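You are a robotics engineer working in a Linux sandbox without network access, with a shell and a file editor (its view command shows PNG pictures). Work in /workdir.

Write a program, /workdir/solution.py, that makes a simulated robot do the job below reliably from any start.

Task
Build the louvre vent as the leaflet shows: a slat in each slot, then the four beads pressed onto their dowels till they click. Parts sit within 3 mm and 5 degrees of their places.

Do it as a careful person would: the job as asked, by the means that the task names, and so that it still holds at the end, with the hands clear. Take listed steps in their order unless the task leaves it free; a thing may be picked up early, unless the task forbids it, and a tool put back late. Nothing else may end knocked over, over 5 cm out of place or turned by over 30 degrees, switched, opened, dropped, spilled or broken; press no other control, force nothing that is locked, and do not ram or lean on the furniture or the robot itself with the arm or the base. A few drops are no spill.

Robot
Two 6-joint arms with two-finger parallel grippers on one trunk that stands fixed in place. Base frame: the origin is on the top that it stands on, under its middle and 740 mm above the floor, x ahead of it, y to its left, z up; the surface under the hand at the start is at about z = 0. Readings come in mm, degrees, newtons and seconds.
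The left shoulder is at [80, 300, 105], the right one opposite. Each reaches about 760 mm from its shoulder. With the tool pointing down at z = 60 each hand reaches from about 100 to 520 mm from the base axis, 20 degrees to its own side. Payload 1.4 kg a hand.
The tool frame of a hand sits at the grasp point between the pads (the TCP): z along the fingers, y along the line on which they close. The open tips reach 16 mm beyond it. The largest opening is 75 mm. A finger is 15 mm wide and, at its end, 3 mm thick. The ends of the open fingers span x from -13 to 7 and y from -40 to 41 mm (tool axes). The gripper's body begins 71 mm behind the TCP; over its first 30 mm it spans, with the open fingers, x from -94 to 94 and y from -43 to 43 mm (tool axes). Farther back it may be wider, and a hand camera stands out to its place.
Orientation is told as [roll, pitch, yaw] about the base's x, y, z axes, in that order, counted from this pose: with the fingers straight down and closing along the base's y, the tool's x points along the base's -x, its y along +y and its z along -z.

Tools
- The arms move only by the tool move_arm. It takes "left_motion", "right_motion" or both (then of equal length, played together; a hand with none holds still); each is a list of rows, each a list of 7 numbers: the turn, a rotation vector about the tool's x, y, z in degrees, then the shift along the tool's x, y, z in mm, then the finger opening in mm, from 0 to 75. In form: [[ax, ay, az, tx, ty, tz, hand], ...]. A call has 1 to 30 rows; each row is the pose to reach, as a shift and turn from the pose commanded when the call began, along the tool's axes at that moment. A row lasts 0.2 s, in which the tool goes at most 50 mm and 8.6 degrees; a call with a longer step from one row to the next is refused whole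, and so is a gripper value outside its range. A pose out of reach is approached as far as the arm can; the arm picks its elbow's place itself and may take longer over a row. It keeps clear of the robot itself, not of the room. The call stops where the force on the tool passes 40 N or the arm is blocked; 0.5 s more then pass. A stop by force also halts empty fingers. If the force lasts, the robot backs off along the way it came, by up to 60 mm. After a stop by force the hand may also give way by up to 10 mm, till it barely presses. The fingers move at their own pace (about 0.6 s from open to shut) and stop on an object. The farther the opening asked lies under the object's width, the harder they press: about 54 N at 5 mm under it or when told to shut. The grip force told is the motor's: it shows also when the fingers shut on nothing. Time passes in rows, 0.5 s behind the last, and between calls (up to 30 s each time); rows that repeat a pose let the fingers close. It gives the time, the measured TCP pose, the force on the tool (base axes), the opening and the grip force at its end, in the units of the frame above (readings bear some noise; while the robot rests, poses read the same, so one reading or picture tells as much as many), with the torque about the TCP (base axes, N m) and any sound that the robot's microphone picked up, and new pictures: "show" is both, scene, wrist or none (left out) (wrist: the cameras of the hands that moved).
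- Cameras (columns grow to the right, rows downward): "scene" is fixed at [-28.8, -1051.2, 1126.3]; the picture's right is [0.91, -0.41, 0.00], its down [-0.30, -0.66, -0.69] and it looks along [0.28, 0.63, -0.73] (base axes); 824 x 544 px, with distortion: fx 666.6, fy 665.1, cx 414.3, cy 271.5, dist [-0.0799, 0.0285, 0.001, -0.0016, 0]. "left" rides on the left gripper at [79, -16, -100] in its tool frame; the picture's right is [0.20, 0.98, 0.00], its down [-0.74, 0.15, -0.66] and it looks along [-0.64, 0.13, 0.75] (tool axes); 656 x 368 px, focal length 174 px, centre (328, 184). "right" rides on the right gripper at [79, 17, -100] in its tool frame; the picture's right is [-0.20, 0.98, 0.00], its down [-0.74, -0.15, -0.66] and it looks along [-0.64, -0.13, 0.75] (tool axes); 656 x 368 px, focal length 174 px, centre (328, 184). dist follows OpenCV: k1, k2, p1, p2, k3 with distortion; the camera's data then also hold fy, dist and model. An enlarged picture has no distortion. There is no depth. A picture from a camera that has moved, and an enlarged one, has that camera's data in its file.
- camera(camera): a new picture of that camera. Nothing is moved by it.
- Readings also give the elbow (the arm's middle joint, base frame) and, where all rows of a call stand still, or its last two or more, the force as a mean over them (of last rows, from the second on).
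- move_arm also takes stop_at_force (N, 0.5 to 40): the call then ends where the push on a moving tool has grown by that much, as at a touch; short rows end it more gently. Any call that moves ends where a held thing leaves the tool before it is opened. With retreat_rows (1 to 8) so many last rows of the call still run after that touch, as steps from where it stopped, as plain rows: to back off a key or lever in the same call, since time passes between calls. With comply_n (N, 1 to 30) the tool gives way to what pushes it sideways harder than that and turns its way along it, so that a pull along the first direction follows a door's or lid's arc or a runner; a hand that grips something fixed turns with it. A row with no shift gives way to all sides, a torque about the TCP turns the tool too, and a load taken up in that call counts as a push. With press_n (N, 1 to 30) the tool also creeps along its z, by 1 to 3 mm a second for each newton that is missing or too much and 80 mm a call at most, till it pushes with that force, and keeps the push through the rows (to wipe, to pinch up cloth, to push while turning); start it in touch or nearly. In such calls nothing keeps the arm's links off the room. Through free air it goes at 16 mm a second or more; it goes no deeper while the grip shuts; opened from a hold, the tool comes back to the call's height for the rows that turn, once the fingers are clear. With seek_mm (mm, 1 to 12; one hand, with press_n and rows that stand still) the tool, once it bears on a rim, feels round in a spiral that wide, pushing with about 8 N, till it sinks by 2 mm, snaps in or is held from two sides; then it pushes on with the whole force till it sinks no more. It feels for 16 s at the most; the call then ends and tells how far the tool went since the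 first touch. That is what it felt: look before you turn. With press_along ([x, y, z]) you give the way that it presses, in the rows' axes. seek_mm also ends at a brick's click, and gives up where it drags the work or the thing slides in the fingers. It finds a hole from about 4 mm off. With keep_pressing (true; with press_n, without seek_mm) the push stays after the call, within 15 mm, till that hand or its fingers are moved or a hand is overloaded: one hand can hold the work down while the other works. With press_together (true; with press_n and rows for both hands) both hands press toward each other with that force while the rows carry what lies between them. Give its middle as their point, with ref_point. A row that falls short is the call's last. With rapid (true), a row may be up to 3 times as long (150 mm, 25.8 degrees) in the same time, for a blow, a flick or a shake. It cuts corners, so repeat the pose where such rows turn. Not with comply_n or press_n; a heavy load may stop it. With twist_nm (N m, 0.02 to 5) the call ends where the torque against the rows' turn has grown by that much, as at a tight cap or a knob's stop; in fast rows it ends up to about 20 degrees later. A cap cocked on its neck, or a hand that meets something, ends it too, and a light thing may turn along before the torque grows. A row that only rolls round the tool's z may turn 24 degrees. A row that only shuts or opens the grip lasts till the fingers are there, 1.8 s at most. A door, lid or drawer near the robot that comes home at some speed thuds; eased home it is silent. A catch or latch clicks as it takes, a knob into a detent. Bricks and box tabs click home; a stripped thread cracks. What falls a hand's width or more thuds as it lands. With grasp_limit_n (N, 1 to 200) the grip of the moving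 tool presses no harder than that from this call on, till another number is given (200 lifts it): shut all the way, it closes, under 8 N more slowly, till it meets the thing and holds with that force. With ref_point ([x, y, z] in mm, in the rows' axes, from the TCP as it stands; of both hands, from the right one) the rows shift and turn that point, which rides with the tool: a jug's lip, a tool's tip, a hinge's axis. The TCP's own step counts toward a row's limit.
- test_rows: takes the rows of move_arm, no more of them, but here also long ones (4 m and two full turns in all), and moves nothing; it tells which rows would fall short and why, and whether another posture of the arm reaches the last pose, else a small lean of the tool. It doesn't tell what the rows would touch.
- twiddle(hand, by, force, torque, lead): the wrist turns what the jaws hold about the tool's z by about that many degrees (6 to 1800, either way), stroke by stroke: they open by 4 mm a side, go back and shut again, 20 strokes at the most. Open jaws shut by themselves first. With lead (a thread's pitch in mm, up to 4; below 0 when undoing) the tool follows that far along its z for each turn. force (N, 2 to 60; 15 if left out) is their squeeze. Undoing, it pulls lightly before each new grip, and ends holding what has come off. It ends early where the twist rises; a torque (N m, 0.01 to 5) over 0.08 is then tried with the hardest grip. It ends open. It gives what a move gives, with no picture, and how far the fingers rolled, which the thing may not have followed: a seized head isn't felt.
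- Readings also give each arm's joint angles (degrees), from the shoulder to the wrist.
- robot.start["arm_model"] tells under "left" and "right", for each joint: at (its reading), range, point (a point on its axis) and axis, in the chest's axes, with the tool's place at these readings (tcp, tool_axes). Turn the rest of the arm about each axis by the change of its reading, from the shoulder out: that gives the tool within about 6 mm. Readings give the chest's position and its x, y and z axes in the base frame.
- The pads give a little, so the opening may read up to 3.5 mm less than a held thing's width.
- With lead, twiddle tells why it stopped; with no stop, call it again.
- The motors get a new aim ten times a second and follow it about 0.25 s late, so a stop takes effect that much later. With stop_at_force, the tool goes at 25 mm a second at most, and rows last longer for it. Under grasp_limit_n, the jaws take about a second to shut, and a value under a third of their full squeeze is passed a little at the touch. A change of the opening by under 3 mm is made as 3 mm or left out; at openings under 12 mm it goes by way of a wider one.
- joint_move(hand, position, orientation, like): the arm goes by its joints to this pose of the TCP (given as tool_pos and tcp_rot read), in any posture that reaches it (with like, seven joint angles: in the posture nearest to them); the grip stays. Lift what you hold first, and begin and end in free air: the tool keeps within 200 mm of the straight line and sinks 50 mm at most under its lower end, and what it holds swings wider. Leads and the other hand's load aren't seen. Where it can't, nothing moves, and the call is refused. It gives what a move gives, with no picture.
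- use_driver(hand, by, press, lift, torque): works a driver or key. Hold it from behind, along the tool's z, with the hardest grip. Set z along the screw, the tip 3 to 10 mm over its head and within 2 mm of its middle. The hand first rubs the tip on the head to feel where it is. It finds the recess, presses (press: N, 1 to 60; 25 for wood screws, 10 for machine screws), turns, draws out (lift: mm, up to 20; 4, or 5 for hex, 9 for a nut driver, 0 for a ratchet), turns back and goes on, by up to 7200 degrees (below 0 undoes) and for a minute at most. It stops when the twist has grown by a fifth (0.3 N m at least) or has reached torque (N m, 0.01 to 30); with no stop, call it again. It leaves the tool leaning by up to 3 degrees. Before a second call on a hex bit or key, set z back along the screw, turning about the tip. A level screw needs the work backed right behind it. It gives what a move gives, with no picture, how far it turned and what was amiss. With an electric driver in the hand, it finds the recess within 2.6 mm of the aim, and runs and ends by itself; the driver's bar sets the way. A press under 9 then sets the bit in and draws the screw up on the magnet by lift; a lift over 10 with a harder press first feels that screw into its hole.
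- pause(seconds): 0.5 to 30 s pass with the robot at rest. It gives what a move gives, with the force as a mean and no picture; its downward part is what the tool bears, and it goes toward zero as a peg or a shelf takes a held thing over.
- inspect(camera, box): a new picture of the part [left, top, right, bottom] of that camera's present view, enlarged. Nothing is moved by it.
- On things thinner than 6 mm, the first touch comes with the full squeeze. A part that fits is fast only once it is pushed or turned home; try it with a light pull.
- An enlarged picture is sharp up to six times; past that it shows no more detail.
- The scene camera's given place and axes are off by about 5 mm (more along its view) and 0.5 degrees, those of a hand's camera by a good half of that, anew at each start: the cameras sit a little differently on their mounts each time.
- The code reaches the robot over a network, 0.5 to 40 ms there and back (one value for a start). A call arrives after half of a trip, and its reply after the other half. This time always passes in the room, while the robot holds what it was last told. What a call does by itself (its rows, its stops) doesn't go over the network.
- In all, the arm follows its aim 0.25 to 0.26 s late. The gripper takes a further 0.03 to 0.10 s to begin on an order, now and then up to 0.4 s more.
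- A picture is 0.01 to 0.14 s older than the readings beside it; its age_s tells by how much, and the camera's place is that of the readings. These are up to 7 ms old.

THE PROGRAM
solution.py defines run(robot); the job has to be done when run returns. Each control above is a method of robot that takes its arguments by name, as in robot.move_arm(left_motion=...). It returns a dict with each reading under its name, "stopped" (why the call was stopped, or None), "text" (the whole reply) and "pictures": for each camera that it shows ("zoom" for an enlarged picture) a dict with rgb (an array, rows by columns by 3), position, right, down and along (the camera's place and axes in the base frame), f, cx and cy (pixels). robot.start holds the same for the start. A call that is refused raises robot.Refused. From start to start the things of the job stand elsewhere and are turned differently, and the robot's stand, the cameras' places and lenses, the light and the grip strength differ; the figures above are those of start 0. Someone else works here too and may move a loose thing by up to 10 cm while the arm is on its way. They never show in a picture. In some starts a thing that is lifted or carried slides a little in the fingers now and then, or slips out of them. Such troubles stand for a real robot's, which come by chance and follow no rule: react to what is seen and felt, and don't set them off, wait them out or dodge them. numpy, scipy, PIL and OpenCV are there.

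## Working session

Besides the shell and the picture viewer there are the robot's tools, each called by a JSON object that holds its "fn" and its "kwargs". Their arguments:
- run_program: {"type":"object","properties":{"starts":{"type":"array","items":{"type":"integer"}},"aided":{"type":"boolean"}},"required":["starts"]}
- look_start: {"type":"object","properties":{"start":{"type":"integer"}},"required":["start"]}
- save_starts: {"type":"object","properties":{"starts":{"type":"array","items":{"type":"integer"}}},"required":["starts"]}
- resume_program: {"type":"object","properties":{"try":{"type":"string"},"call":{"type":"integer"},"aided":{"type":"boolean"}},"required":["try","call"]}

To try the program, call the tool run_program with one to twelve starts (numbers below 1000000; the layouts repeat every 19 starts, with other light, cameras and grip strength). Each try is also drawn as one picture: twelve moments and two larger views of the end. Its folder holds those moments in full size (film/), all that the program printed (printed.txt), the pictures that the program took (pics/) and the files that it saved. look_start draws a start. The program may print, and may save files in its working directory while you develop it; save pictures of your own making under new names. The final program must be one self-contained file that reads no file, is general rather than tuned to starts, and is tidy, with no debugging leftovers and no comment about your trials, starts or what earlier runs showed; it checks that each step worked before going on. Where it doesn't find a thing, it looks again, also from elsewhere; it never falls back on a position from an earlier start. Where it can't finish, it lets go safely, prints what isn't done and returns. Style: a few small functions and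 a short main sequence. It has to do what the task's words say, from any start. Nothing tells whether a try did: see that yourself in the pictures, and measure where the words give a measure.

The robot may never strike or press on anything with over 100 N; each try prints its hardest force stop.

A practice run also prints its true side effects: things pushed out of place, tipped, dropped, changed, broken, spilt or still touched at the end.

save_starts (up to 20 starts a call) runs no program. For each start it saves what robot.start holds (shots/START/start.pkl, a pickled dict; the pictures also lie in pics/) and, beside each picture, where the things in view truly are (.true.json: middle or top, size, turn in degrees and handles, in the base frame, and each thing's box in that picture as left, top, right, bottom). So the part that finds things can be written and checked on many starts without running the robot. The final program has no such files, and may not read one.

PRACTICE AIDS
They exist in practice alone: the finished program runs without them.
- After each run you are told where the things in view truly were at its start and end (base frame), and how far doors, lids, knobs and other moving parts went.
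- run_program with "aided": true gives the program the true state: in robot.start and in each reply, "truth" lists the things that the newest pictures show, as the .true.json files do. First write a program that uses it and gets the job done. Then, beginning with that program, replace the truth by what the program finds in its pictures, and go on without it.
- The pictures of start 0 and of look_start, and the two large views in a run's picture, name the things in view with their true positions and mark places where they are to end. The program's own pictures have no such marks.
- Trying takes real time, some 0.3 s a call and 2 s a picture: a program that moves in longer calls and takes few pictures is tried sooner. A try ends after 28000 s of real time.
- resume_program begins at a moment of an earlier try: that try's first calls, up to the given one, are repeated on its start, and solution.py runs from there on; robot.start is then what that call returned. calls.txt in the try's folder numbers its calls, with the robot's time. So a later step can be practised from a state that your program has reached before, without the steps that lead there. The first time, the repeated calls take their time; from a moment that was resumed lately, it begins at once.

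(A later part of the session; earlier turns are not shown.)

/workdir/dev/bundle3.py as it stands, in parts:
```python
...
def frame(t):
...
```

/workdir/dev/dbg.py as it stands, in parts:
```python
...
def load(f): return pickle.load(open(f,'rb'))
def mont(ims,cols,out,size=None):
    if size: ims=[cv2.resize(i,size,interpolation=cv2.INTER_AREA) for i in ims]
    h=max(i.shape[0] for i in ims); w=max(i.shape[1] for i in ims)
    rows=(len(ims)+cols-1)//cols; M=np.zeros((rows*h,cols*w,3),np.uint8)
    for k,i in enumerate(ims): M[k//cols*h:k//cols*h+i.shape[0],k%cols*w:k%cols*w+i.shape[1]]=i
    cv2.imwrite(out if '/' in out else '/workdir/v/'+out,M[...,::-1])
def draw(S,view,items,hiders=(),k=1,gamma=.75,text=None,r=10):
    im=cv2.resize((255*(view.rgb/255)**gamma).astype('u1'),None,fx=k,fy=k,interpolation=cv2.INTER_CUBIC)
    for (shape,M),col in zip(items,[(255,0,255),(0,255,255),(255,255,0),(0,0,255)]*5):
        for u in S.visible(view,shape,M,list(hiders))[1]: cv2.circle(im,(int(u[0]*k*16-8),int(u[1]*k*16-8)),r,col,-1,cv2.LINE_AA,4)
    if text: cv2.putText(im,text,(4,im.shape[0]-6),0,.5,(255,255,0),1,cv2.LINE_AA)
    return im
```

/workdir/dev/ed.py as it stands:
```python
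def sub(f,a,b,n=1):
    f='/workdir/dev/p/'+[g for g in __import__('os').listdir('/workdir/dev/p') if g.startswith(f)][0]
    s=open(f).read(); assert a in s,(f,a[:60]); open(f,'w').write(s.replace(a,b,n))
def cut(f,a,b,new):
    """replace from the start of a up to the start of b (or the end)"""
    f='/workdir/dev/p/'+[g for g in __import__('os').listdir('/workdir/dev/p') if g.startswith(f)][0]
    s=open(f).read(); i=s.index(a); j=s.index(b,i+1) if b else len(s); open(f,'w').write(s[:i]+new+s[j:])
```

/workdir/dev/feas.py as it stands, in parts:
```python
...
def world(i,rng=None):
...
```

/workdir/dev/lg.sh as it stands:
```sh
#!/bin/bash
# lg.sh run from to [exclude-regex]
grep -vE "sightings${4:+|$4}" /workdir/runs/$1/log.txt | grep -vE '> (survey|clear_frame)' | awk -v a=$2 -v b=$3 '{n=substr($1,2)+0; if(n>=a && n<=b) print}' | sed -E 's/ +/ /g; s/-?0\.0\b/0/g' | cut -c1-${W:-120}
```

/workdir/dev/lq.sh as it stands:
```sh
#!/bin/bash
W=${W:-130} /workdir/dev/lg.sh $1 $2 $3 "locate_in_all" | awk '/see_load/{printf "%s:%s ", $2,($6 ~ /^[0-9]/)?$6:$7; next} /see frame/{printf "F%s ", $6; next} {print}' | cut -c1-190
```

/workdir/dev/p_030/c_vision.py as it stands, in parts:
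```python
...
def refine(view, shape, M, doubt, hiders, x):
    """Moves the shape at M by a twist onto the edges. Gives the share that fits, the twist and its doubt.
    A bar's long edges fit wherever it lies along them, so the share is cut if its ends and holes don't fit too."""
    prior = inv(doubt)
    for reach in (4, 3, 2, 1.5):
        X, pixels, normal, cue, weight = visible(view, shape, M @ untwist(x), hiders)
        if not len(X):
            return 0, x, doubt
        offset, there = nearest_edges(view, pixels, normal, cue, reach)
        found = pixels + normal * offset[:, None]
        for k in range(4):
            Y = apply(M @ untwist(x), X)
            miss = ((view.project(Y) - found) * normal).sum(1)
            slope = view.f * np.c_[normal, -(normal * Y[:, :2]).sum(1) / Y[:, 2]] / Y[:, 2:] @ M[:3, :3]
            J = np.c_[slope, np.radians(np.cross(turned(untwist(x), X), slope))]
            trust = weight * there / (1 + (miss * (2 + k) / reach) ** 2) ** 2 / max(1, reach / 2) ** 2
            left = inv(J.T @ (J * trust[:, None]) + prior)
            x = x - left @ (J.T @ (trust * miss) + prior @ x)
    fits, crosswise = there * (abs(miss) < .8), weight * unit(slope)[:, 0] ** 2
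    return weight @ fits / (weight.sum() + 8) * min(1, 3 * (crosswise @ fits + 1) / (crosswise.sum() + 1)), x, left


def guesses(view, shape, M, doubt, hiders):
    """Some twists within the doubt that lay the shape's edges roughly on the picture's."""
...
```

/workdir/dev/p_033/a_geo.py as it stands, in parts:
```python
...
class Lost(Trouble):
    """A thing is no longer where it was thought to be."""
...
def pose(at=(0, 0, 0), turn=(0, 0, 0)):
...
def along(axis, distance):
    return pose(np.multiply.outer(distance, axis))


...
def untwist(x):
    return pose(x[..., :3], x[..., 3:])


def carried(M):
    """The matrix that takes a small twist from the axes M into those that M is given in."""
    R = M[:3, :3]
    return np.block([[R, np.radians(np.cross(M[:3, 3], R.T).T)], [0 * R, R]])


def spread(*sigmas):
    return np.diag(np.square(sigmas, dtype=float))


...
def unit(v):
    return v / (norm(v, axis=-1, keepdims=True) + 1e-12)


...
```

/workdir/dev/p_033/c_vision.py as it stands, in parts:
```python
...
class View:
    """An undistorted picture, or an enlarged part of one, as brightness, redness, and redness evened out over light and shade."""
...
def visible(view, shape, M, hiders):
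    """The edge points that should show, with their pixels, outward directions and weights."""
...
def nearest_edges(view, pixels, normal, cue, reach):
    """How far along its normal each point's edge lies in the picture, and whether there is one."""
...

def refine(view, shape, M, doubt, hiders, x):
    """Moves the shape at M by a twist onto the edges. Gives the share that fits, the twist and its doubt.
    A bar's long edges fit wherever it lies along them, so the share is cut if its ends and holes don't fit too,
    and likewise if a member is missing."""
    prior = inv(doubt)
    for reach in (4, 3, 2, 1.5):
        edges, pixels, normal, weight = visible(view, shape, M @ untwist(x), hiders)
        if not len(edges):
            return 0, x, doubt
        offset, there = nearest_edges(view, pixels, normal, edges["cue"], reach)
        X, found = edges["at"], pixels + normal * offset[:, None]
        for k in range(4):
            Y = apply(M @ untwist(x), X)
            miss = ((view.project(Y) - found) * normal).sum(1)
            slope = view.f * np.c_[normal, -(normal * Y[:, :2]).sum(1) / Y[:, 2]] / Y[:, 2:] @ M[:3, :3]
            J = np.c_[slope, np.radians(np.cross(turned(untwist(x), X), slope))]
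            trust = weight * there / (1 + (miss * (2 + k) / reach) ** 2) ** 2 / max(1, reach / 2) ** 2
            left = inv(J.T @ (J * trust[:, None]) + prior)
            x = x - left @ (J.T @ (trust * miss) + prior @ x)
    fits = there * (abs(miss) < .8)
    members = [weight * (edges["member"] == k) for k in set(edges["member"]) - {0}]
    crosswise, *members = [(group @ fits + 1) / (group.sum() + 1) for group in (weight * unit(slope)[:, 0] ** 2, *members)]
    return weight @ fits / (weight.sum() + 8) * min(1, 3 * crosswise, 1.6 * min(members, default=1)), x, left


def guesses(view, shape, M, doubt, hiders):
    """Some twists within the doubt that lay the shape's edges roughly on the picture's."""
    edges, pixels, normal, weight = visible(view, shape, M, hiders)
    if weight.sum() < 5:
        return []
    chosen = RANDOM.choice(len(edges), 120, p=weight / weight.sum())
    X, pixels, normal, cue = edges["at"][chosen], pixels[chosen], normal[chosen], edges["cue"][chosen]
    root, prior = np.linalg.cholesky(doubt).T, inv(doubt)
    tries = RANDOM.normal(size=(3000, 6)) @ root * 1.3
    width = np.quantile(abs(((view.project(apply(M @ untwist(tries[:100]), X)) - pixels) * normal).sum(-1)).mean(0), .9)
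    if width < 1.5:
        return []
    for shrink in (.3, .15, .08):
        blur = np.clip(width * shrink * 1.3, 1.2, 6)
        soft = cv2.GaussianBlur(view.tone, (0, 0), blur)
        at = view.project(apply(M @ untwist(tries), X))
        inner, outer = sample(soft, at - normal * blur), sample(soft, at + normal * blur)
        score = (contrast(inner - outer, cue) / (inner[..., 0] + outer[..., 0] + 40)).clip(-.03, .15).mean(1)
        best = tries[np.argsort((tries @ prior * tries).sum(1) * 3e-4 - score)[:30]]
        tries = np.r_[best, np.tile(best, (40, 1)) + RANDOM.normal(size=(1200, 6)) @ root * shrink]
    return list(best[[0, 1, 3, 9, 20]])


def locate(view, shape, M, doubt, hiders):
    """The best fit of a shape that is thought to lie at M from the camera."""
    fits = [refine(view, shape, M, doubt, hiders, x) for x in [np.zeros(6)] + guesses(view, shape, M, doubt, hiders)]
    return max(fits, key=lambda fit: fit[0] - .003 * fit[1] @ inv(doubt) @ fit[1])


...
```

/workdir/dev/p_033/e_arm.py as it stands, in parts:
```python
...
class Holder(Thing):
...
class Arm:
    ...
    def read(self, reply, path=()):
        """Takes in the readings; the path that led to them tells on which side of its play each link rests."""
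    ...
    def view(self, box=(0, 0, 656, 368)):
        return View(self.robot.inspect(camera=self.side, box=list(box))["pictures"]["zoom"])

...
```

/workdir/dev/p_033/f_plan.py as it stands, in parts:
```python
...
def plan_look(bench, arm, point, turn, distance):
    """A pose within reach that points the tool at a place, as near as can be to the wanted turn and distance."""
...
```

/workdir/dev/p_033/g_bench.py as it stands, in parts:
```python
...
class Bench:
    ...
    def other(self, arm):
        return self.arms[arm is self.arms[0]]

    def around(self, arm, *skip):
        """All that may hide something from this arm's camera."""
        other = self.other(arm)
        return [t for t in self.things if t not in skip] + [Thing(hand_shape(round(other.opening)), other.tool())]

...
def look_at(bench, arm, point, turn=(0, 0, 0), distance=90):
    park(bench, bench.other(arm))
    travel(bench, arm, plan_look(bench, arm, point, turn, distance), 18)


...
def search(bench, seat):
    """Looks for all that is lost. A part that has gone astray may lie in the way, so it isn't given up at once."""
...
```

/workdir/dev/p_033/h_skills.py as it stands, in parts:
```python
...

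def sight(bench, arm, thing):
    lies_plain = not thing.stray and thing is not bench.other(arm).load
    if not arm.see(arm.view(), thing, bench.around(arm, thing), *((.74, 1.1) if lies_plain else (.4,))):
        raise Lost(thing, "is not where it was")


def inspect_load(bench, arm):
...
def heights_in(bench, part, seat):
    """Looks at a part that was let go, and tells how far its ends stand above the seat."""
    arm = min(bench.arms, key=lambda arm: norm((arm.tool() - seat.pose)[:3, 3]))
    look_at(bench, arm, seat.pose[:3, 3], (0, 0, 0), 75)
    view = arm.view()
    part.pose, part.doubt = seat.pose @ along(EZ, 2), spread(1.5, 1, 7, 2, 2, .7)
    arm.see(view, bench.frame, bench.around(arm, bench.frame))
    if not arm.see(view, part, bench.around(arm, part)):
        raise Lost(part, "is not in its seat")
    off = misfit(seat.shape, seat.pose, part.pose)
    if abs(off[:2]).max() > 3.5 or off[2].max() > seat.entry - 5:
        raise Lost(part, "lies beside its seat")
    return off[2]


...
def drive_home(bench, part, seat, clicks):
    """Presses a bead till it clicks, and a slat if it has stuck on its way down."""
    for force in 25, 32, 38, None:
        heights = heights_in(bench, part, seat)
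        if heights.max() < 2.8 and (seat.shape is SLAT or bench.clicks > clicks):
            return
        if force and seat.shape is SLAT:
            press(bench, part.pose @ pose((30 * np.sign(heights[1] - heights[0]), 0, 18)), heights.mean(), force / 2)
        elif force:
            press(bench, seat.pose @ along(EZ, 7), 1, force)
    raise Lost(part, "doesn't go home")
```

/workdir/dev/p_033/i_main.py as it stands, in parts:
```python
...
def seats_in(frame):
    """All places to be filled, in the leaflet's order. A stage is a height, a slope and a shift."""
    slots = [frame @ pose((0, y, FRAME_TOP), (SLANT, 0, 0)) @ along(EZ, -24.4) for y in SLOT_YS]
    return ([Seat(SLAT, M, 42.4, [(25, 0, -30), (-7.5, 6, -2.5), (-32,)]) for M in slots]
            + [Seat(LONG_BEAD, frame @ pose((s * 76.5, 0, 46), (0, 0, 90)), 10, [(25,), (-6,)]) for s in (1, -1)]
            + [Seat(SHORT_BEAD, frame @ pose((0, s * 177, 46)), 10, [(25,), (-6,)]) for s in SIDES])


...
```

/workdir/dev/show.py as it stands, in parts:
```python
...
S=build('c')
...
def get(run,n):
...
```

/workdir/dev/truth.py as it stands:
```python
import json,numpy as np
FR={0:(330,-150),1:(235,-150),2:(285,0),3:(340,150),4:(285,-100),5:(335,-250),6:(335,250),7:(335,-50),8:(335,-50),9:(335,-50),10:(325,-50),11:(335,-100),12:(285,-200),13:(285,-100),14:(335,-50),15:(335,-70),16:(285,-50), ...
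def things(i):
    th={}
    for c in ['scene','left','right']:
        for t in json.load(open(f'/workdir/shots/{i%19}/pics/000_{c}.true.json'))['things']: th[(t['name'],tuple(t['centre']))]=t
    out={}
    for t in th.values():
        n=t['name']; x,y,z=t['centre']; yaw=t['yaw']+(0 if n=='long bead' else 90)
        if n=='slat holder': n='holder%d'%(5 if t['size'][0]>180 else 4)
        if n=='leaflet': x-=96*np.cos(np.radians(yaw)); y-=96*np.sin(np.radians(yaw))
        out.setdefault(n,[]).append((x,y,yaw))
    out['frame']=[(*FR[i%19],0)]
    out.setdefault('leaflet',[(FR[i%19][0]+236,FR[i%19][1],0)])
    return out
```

```bash
cd /workdir/dev; cat > fitv.py <<'E'
from show import *
ims=[]
for a in sys.argv[1:]:
    run,n=a.split(':')
    v,sh,M,doubt,hid,(s,x,c)=get(run,n); M=M@S.untwist(x); print(n,s,x,np.sqrt(np.diag(c)))
    e,px,nn,w=S.visible(v,sh,M,hid); off,there=S.nearest_edges(v,px,nn,e['cue'],1.5); f=there*(abs(off)<.8)
    c=(px.min(0)+px.max(0))/2; h=(px.max(0)-px.min(0)).max()/2+20; K=280/h
    for im in (draw(S,v,[],k=K),cv2.resize(np.dstack([(v.tone[...,2]*1.8+80).clip(0,255).astype('u1')]*3),None,fx=K,fy=K,interpolation=cv2.INTER_CUBIC))[:int(os.environ.get('N',1))]:
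        for u,ok,t in zip(px,f,there): cv2.circle(im,(int(u[0]*K*16-8),int(u[1]*K*16-8)),14,(0,255,0) if ok else (255,0,0) if t else (0,0,255),-1,cv2.LINE_AA,4)
        ims.append(cv2.getRectSubPix(im,(560,560),tuple(c*K)))
mont(ims,3,'a.png')
E
N=2 python3 fitv.py 033_start82:395 033_start82:549 033_start82:644
```

```text
395 0.7027657271748129 [ 0.31  0.47  3.   -0.05 -0.56  0.13] [0.15 0.3  2.08 1.75 1.55 0.23]
549 0.7619252522835817 [ 0.16  0.6  -0.59 -0.19  1.52  0.16] [0.13 0.26 1.23 1.69 0.93 0.23]
644 0.7499762395161331 [ 0.22  0.55 -2.85 -0.07  0.27  0.11] [0.14 0.23 1.04 1.89 0.72 0.22]
```

View /workdir/v/a.png

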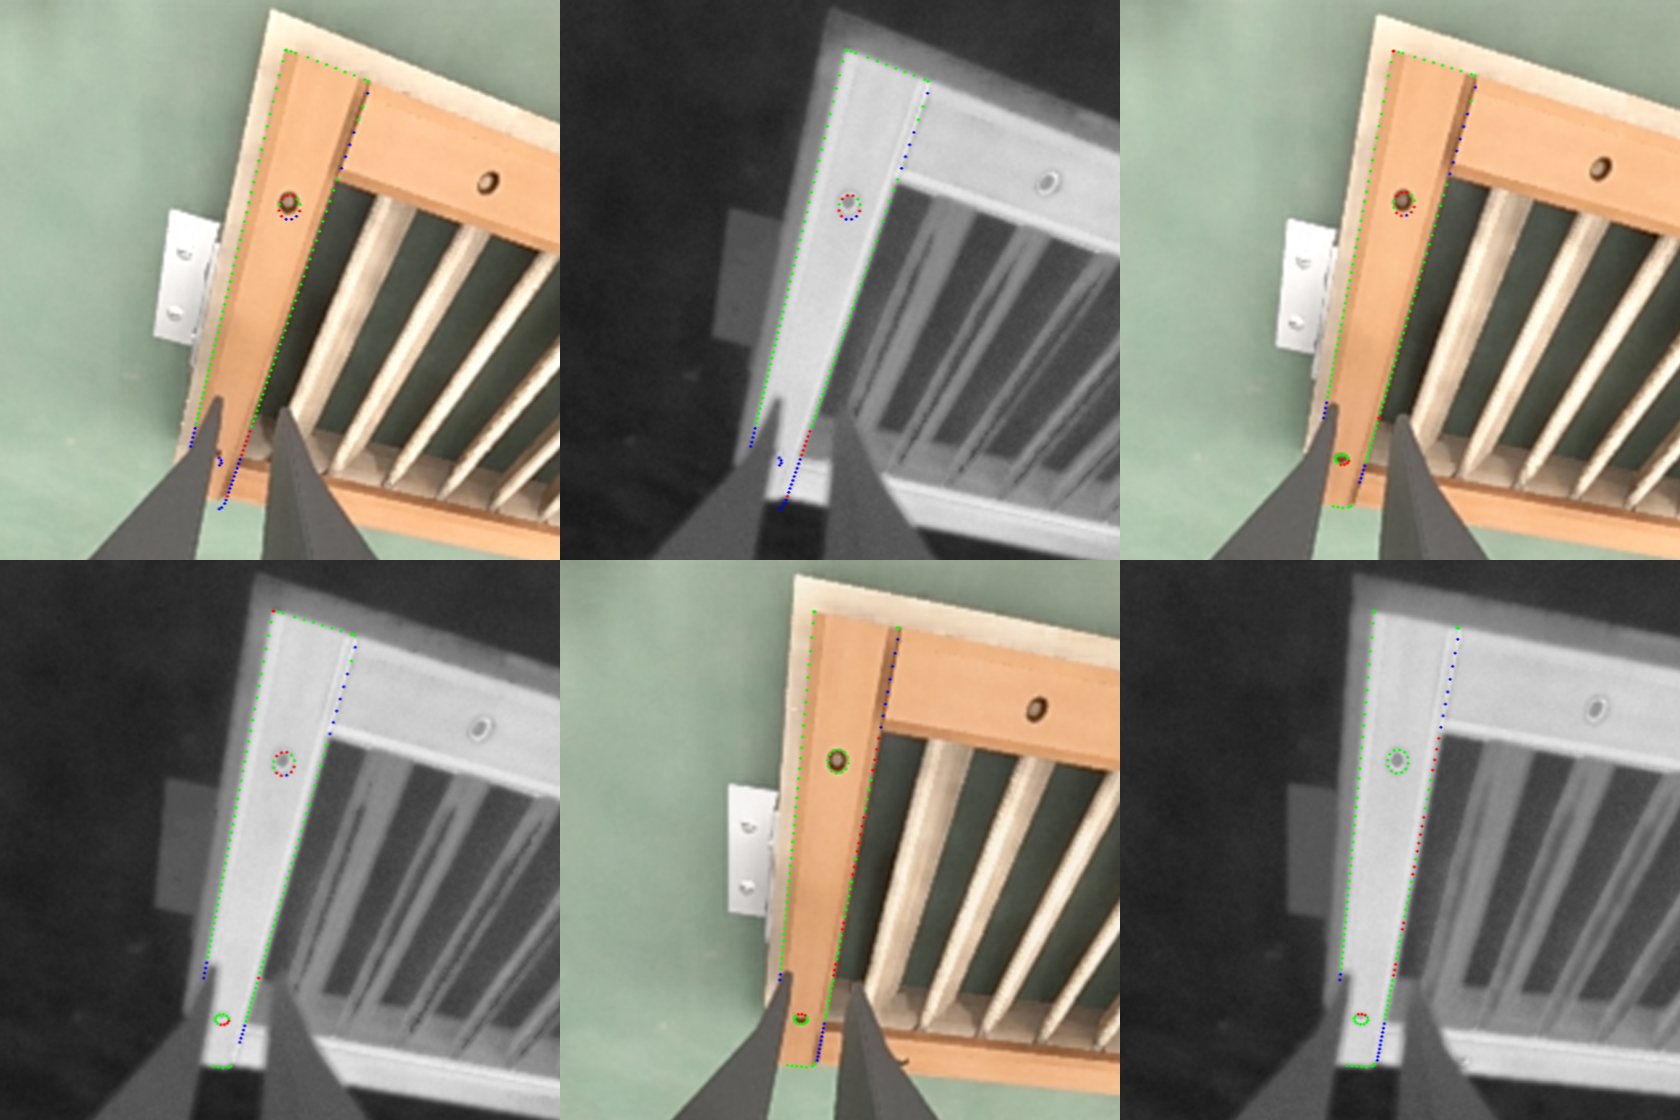

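```bash
cd /workdir/dev; cat > t36.py <<'E'
"""Heights measured in drive_home."""
from dbg import *
import re,collections
T=collections.defaultdict(list)
for f in sorted(glob.glob(f'/workdir/runs/{sys.argv[1]}_*/log.txt')):
    ctx=None; clicked=False
    for l in open(f):
        if m:=re.search(r'> fill seat (.*)@',l): name=m[1]; clicked=False; ctx=None
        if '> drive_home' in l: ctx=1
        elif re.search(r'> (take|offer|hunt|hand_over)',l): ctx=None
        if 'heard: snap' in l: clicked=True
        if ctx and (m:=re.search(r'= misfit (.*)',l)):
            a=np.array(eval(m[1]))
            if not ('start82' in f and name=='short bead'): T[name,clicked].append((a[2].max(),a[2].min(),abs(a[:2]).max()))
for k,a in sorted(T.items()): print(k,len(a),*np.quantile(a,[0,.1,.5,.9,.97,1],axis=0).T)
E
for r in 026 030 033; do echo $r; python3 t36.py $r; done; ./lq.sh 033_start77 380 402 | cut -c1-200
```

```text
026
('long bead', False) 24 [0.6  0.86 1.3  1.7  1.83 1.9 ] [-0.1   0.23  1.    1.27  1.33  1.4 ] [0.2  0.23 0.6  0.9  1.09 1.3 ]
('long bead', True) 24 [-1.  -0.3  0.1  0.4  0.4  0.4] [-1.3  -0.81 -0.25  0.2   0.26  0.4 ] [0.1  0.23 0.65 1.   1.13 1.2 ]
('short bead', False) 24 [0.7  1.2  2.15 2.87 3.09 3.3 ] [-0.6   0.63  1.    1.5   1.53  1.6 ] [0.3  0.4  0.65 0.8  0.8  0.8 ]
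('short bead', True) 24 [-0.7  -0.01  0.9   1.27  1.49  1.7 ] [-1.1  -0.5  -0.05  0.57  0.7   0.7 ] [0.4  0.4  0.65 0.8  1.   1.  ]
('slat', False) 108 [0.6 0.8 1.  1.3 1.4 1.6] [0.3 0.5 0.8 1.  1.1 1.3] [0.7 0.8 1.1 1.4 1.5 1.6]
030
('long bead', False) 22 [0.5  0.91 1.4  1.6  1.74 1.8 ] [-0.2  -0.08  0.9   1.3   1.34  1.4 ] [0.3  0.31 0.65 1.47 1.8  2.3 ]
('long bead', True) 20 [-0.9  -0.6   0.05  0.41  0.54  0.6 ] [-1.1  -0.83 -0.4   0.12  0.34  0.4 ] [0.2  0.29 0.65 1.   1.04 1.1 ]
('short bead', False) 20 [0.4  1.27 1.85 2.73 3.17 3.4 ] [-0.6   0.3   1.1   1.61  1.79  1.9 ] [0.3  0.4  0.6  0.9  0.94 1.  ]
('short bead', True) 20 [-1.8  -0.27  0.3   1.24  1.81  2.1 ] [-2.8  -0.92 -0.2   0.2   0.29  0.4 ] [0.2  0.29 0.6  0.9  0.99 1.1 ]
('slat', False) 99 [0.8  0.9  1.1  1.52 1.71 2.1 ] [0.3  0.6  0.8  1.12 1.4  1.6 ] [0.8 1.  1.3 1.5 1.6 1.7]
033
('long bead', False) 26 [0.3  0.55 0.95 1.2  1.27 1.5 ] [-0.8  -0.15  0.6   1.    1.    1.  ] [0.3  0.5  0.95 1.5  1.68 1.9 ]
('long bead', True) 24 [-1.1  -0.8  -0.3  -0.1   0.03  0.1 ] [-1.6  -1.07 -0.55 -0.2  -0.17 -0.1 ] [0.3  0.4  0.65 1.   1.13 1.2 ]
('short bead', False) 22 [0.8  1.2  1.8  2.4  2.54 2.6 ] [0.2  0.6  0.85 1.19 1.5  2.  ] [0.4  0.42 0.7  1.   1.11 1.3 ]
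('short bead', True) 22 [-1.   -0.47  0.35  1.28  1.74  1.8 ] [-1.4  -0.78 -0.4  -0.1   0.05  0.3 ] [0.5  0.6  0.7  1.19 1.24 1.3 ]
('slat', False) 108 [0.7 0.8 1.1 1.5 1.6 2.1] [0.3  0.57 0.8  1.1  1.3  1.5 ] [0.7 0.9 1.2 1.5 1.6 1.7]
F0.79 c380 = misfit [[0.3,0.3],[-1.0,-1.0],[-1.8,-1.6]]
F0.80 c382 = misfit [[0.1,0.1],[-0.9,-1.2],[-1.3,-1.3]]
c393 = misfit [[-3.3,-3.3],[0.7,2.1],[2.6,0.7]]
c397 STOP stopped in row 3 (right hand): the force on the tool changed by as much as was asked; the commanded pose now l
c397 = misfit [[1.7,1.7],[0.7,1.5],[8.5,8.8]]
c401 !! TROUBLE offer the slat didn't go in
c401 PRINT Trying again: the slat didn't go in
```

```bash
cd /workdir/dev; ./lq.sh 033_start73 425 460 | cut -c1-200; echo; ./lq.sh 033_start81 180 215 | cut -c1-200; grep -h FOUND ../runs/033_start{73,81}/log.txt
```

```text
c429 > drive_home slat@[285, 65, 28] seat slat@[285, 72, 20] 0 t1362
F0.91 c431 L274 p104 see slat 0.87 0 0.5 -1.0 3.1 0.3 0
c431 = misfit [[-0.1,-0.1],[1.5,1.5],[1.4,0.7]]
c431 > fill seat slat@[285, 106, 20] t1368
c431 > take seat slat@[285, 106, 20] t1368
c431 = plan_pick right holder@[208, -383, 0] slat@[186, -324, 27] [36, 0, 34, 0, 160, 0]
c433 L275 p105 see holder 0.58 -2.3 -2.6 0.9 -0.3 0.5 0.3
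c433 !! TROUBLE take the holder is not where it was
c433 PRINT Trying again: the holder is not where it was
c433 > overview t1377
c435 > overview [211.7,-387.9] t1386
F0.77 c438 > take seat slat@[285, 106, 20] t1400
c438 = plan_pick right holder@[210, -386, 0] slat@[188, -327, 28] [39, 0, 28, 0, 170, 0]
c440 L305 p109 see holder 0.91 -3.1 1.0 0.2 0.2 0.1 -0.1
c440 = plan_pick right holder@[207, -386, 0] slat@[185, -327, 28] [39, 0, 28, 0, 170, 0]
c442 L306 p110 see holder 0.92 0.4 -0.3 -0.1 0.1 0 -0.1
L307:0.76 L308:0.84 c448 > hand_over right seat slat@[285, 106, 20] t1426
c448 = plan_meeting [360, 50, 210, 0, -127, 127] [-1, 0, 21, 16, 0, -179]
L309:0.88 c454 L310 p113 see slat 0.86 0.1 3.2 0.8 2.0 0 0.3
c456 L311 p114 see slat 0.89 -0.3 -1.5 -0.4 -0.1 -0.3 0.1

c183 > drive_home slat@[330, -320, 27] seat slat@[330, -315, 20] 0 t744
F0.77 c185 L419 p62 see slat 0.86 0 0.6 -1.3 3.2 0.3 0
c185 = misfit [[-0.1,-0.1],[1.6,1.5],[1.1,0.5]]
c185 > fill seat slat@[330, -281, 20] t751
c185 > take seat slat@[330, -281, 20] t751
c185 = plan_pick right holder@[202, -579, 0] slat@[231, -635, 28] [1, 0, 21, 0, -170, 0]
c187 L420 p63 see holder 0.61 0.6 -0.4 0.1 0 -0.1 -0.2
c187 !! TROUBLE take the holder is not where it was
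c187 PRINT Trying again: the holder is not where it was
c187 > overview t759
c189 > overview [203.5,-576.7] t768
F0.72 c192 > take seat slat@[330, -281, 20] t779
c192 = plan_pick right holder@[306, 142, 0] slat@[284, 61, 28] [-29, 0, 26, 0, -170, 0]
c195 L450 p67 see holder 0.95 -1.8 2.2 3.4 0.4 0 0.2
c195 = plan_pick right holder@[305, 143, 0] slat@[282, 62, 28] [1, 0, 21, 0, -170, 0]
c198 L451 p68 see holder 0.90 -0.6 1.0 0.6 0.1 0.1 0.2
L452:0.88 c204 > offer right seat slat@[330, -281, 20] t805
L453:0.75 L454:0.76 F0.91 c206 = misfit [[-0.1,-0.1],[0.2,-0.1],[0.8,0.9]]
c206 > slot_in right seat slat@[330, -281, 20] t814
F0.76 c208 = misfit [[-1.0,-1.0],[-1.4,-0.7],[-0.3,-0.7]]
F0.85 c210 = misfit [[-0.7,-0.7],[0.4,0.7],[-0.2,-0.6]]
F0.86 c212 = misfit [[-0.9,-0.9],[-0.3,0],[-1.0,-1.1]]
c36  FOUND [('leaflet', [523, -65, 0]), ('frame', [285, -33, 0]), ('holder', [260, 308, -5]), ('holder', [209, -381, 20]), ('long bead', [436, 51, -88]), ('long bead', [488, -21, -90]), ('short bead', [384, 471, 22]), ('short bead', [450, -373, 39])] []
c76  FOUND [('leaflet', [571, -249, 0]), ('frame', [330, -249, 0]), ('holder', [306, 142, -16]), ('holder', [202, -576, 28]), ('long bead', [529, -248, -90]), ('short bead', [500, -566, -17]), ('short bead', [541, 171, -47]), ('long bead', [469, -151, 86])] []
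```

```bash
cd /workdir/dev; python3 fitv.py 033_start73:275 033_start81:420 033_start73:305; python3 - <<'E'
from show import *
for run,n in (('033_start73',275),('033_start81',420)):
    v,sh,M,doubt,hid,(s,x,c)=get(run,n); print(np.sqrt(np.diag(doubt)))
    print([round(S.locate(v,sh,M,doubt,hid)[0],2) for _ in range(5)],[ (round(r[0],2),r[1]) for r in [S.locate(v,sh,M,doubt+S.spread(4,4,1,.3,.3,2),hid) for _ in range(2)]])
E
```

```text
275 0.5824043743788074 [-2.29 -2.57  0.88 -0.32  0.51  0.29] [0.2  0.22 0.37 0.17 0.19 0.16]
420 0.6129374673429359 [ 0.62 -0.4   0.14 -0.02 -0.1  -0.22] [0.18 0.17 0.33 0.16 0.19 0.13]
305 0.906370833232041 [-3.1   1.    0.18  0.2   0.07 -0.09] [0.13 0.18 0.34 0.19 0.36 0.12]
[2.06 1.35 1.   0.28 0.4  0.32]
[np.float64(0.59), np.float64(0.58), np.float64(0.58), np.float64(0.58), np.float64(0.59)] [(np.float64(0.9), array([-2.46, -2.67,  1.46,  0.42,  0.27,  0.67])), (np.float64(0.9), array([-2.46, -2.67,  1.46,  0.42,  0.27,  0.67]))]
[1.71 1.94 1.5  0.4  0.27 0.31]
[np.float64(0.63), np.float64(0.64), np.float64(0.63), np.float64(0.63), np.float64(0.62)] [(np.float64(0.78), array([ 0.66, -0.51, -0.07,  0.22, -0.06, -0.39])), (np.float64(0.79), array([ 0.66, -0.51, -0.07,  0.22, -0.06, -0.39]))]
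```

View /workdir/v/a.png

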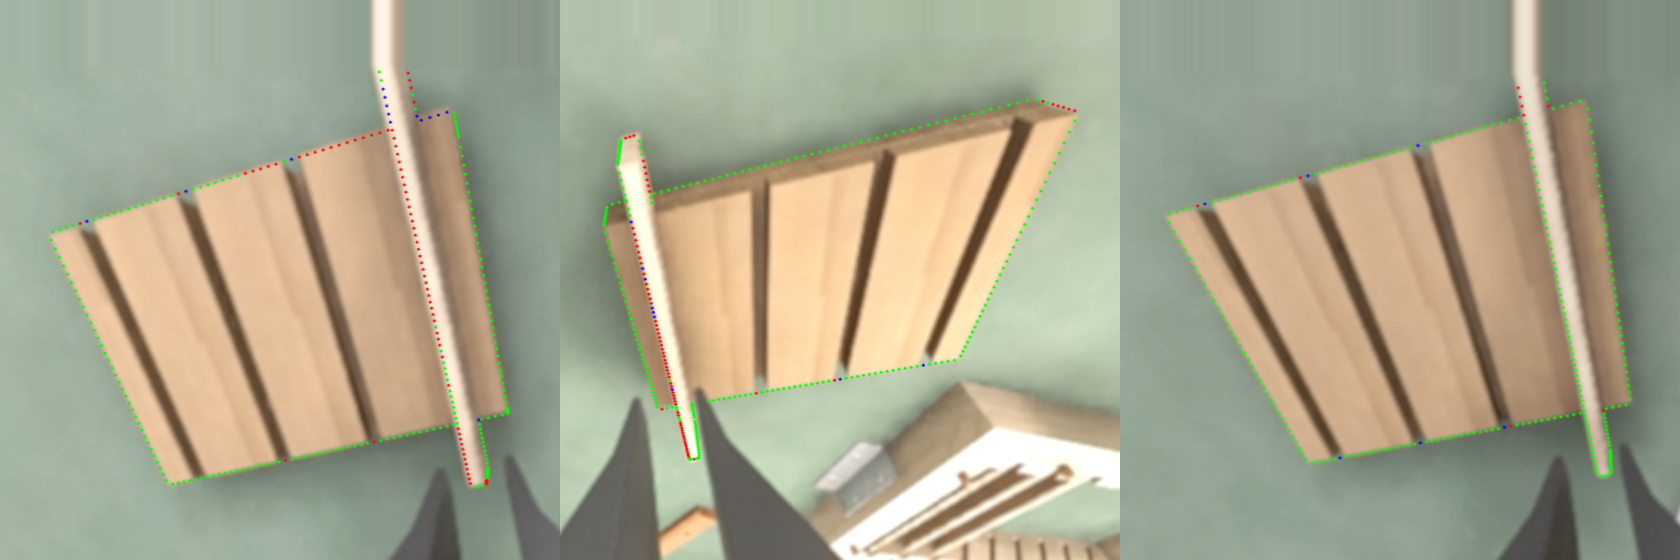

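```bash
cd /workdir/dev; cat > /tmp/f.py <<'E'
from feas import *
import show,re
cv2.setNumThreads(1)
def shares(v,sh,M,hid):
    e,px,n,w=visible(v,sh,M,hid); off,there=nearest_edges(v,px,n,e['cue'],1.5); f=there*(abs(off)<.8)
    G=w*np.array([e['member']==k for k in set(e['member'])-{0}]).reshape(-1,len(w))
    return w@f/(w.sum()+8),*[((G@(there*(abs(off)<t))+1)/(G.sum(1)+1)).min(initial=1) for t in (.8,1.2,9)]
C=[c for c in load('/tmp/s1.pkl')+load('/tmp/s2.pkl') if c[2] in('h5','h4')]
O=load('/tmp/o_h.pkl')
def pic(run,i):
    p=load(f'/workdir/runs/{run}/ov/p{i}.pkl'); return View({**p,'rgb':cv2.imdecode(p['rgb'],1)})
T,F=[],[]
for n,o in enumerate(O):
    if o[5]<.5 or o[0]=='030_start72' or C[n][-1]<30: continue
    run,k,name,cam,M,rest,hid,j,d=C[n]; v=pic(run,k); sh=Holder(int(name[1])).shape
    own=carried(inv(rest)); doubt=own@spread(3,3,2.6,.4,.4,1.5)@own.T
    s,x,_=locate(v,sh,inv(cam)@M@rest,doubt,hid); r=shares(v,sh,inv(cam)@M@rest@untwist(x),hid)
    if r[0]>.62: print(run,k,name,round(d),np.array(r),round(o[6],2))
T=[];A=[]
for run in sorted(os.listdir('/workdir/runs')):
    if run[:3] not in('033',): continue
    for m in re.finditer(r'L(\d+) p(\d+) see holder (\d\.\d+)',open(f'/workdir/runs/{run}/log.txt').read()):
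        v,sh,M,doubt,hid,(s0,x0,_)=show.get(run,m[1])
        T.append(shares(v,sh,M@untwist(x0),hid))
        if T[-1][1]<.65: print(run,m[1],np.array(T[-1]))
        for d in (-42,42):
            M2=M@untwist(x0)@along(EY,d); s,x,left=refine(v,sh,M2,doubt,hid,np.zeros(6)); A.append(shares(v,sh,M2@untwist(x),hid))
print('sight',len(T),np.quantile(T,[0,.02,.1,.25,.5],axis=0).T)
A=np.array(A); A=A[A[:,0]>.65]; print('alias',len(A),np.quantile(A,[0,.1,.5,.75,.9,1],axis=0).T)
E
PYTHONPATH=.:$PYTHONPATH python3 /tmp/f.py
```

```text
026_start56 24 h5 44 [0.7  0.25 0.4  0.55] 0.95
026_start56 26 h5 44 [0.77 0.31 0.43 0.52] 0.94
026_start56 26 h5 84 [0.69 0.32 0.44 0.52] 0.87
026_start56 36 h5 46 [0.73 0.27 0.33 0.45] 0.72
026_start58 13 h5 999 [0.95 0.98 1.   1.  ] 0.3
026_start63 16 h5 48 [0.75 0.41 0.41 0.41] 1.0
026_start63 23 h5 46 [0.69 0.32 0.42 0.44] 0.29
026_start64 12 h5 999 [0.73 0.26 0.27 0.27] 1.0
026_start64 13 h5 999 [0.8  0.21 0.29 0.39] 1.0
026_start64 19 h5 999 [0.78 0.22 0.25 0.27] 0.9
026_start64 21 h5 44 [0.77 0.36 0.39 0.4 ] 1.0
026_start65 21 h5 48 [0.79 0.42 0.43 0.59] 1.0
030_start61 12 h5 999 [0.74 0.37 0.46 0.49] 1.0
030_start61 12 h4 36 [0.69 0.37 0.45 0.5 ] 1.0
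030_start61 19 h5 48 [0.78 0.4  0.43 0.49] 0.4
030_start68 15 h5 999 [0.78 0.24 0.38 0.51] 0.36
030_start71 23 h5 685 [0.76 0.26 0.54 0.64] 0.74
030_start71 23 h4 43 [0.72 0.25 0.5  0.66] 0.72
030_start74 15 h5 41 [0.8  0.34 0.37 0.48] 1.0
030_start74 32 h5 41 [0.71 0.25 0.31 0.36] 0.55
030_start75 19 h5 47 [0.85 0.44 0.5  0.51] 1.0
030_start76 23 h4 43 [0.72 0.49 0.51 0.54] 0.6
030_start76 29 h5 40 [0.76 0.23 0.28 0.3 ] 0.46
030_start77 18 h5 999 [0.9  0.91 1.   1.  ] 0.27
030_start79 31 h5 41 [0.95 0.96 0.97 1.  ] 0.48
030_start84 33 h5 678 [0.79 0.31 0.34 0.34] 0.96
030_start84 33 h4 44 [0.76 0.34 0.34 0.34] 1.0
033_start73 275 [0.66 0.37 0.75 0.91]
033_start75 149 [0.84 0.59 0.64 0.66]
033_start81 410 [0.85 0.59 0.78 0.95]
033_start81 420 [0.75 0.48 0.68 0.95]
sight 218 [[0.66 0.84 0.89 0.92 0.94]
 [0.37 0.66 0.82 0.92 0.96]
 [0.64 0.76 0.91 0.97 0.99]
 [0.66 0.79 0.95 0.99 1.  ]]
alias 92 [[0.65 0.66 0.7  0.73 0.76 0.82]
 [0.01 0.02 0.06 0.11 0.17 0.33]
 [0.01 0.03 0.08 0.14 0.24 0.37]
 [0.01 0.03 0.11 0.18 0.32 0.47]]
```

```bash
cd /workdir/dev; cat > /tmp/e.py <<'E'
from ed import *
cut('c','''    fits = there * (abs(miss) < .8)''','''

def guesses''','''    fits, crosswise = there * (abs(miss) < .8), weight * unit(slope)[:, 0] ** 2
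    members = [weight * (edges["member"] == k) for k in set(edges["member"]) - {0}]
    cuts = [3 * share(fits, crosswise)] + [1.4 * share(there, member) for member in members]
    return weight @ fits / (weight.sum() + 8) * min(1, *cuts), x, left
''')
sub('c','''def refine(view''','''def share(hits, weight):
    return (weight @ hits + 1) / (weight.sum() + 1)


def refine(view''')
cut('h','''def sight(''','''        raise Lost(thing, "is not where''','''def sight(bench, arm, thing):
    """Makes sure of a thing that is about to be gripped. A bead that lies plainly on the bench has to fit well."""
    awkward = thing.stray or thing is bench.other(arm).load
    demands = (.4,) if awkward else (.6,) if isinstance(thing, Holder) else (.74, 1.1)
    if not arm.see(arm.view(), thing, bench.around(arm, thing), *demands):
''')
sub('h','''    look_at(bench, arm, seat.pose[:3, 3], (0, 0, 0), 75)''','''    from_aside = (seat.shape is SHORT_BEAD) * 90 * np.sign((seat.pose - arm.foot)[1, 3])
    look_at(bench, arm, seat.pose[:3, 3], (0, 0, from_aside), 75)''')
sub('h','''        if heights.max() < 2.8 and (seat.shape is SLAT or bench.clicks > clicks):''','''        if heights.max() < 2.8 if seat.shape is SLAT else bench.clicks > clicks:''')
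E
PYTHONPATH=.:$PYTHONPATH python3 /tmp/e.py; cat > /tmp/f.py <<'E'
from feas import *
for i in range(19):
    b=world(i,np.random.default_rng(i)); out=[]
    for seat in seats_in(b.frame.pose)[-2:]:
        for arm in b.arms:
            if norm((seat.pose-arm.foot)[:2,3])>520: continue
            y=90*np.sign((seat.pose - arm.foot)[1, 3])
            T=plan_look(b,arm,seat.pose[:3,3],(0,0,y),75); cam=inv(seat.pose)@T@arm.eye
            out.append(cam[:3,3].round().astype(int).tolist())
    print(i,out)
E
PYTHONPATH=.:$PYTHONPATH python3 /tmp/f.py
```

```text
0 [[8, 75, 178], [-39, 102, 168], [-35, -110, 157]]
1 [[17, 79, 175], [-16, 95, 168], [-16, -102, 171]]
2 [[-17, -79, 175], [-16, 90, 171]]
3 [[-37, 113, 153], [-27, -102, 164], [9, -77, 177]]
4 [[-17, -79, 175], [-24, 84, 172], [15, -106, 161]]
5 [[12, 87, 174], [-36, 127, 165], [-39, -108, 157]]
6 [[-40, 86, 172], [-12, -109, 161], [8, -86, 174]]
7 [[-17, -79, 175], [-35, 85, 171], [-53, -139, 150]]
8 [[-17, -79, 175], [-24, 81, 174], [-21, -151, 139]]
9 [[-17, -79, 175], [-19, 83, 173], [-11, -145, 141]]
10 [[-17, -81, 175], [-20, 84, 173], [-28, -142, 131]]
11 [[-17, -79, 175], [-13, 99, 170], [-37, -118, 153]]
12 [[17, 79, 175], [-46, 109, 161], [-25, -86, 173]]
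13 [[-19, -80, 175], [-26, 85, 172], [-7, -126, 149]]
14 [[-17, -79, 175], [-49, 91, 167], [-29, -155, 150]]
15 [[-17, -79, 175], [-29, 90, 169], [23, -119, 150]]
16 [[-17, -79, 175], [-18, 79, 174], [-9, -140, 143]]
17 [[-17, -79, 175], [-37, 92, 166], [-93, -114, 137]]
18 [[-17, -79, 175], [-19, 91, 172], [-45, -112, 160]]
```

```bash
cd /workdir/dev; (python3 mock.py 6 & python3 mock.py 14; wait); rm -rf ../runs/025_*; cp -r p p_034
```

```text
6 13 ho 0 35s {('r', 0, 0): 4, ('l', -10, -1): 5} {} 
14 13 ho 9 46s {('r', 0, 0): 7, ('r', 0, 15): 2} {} 
```

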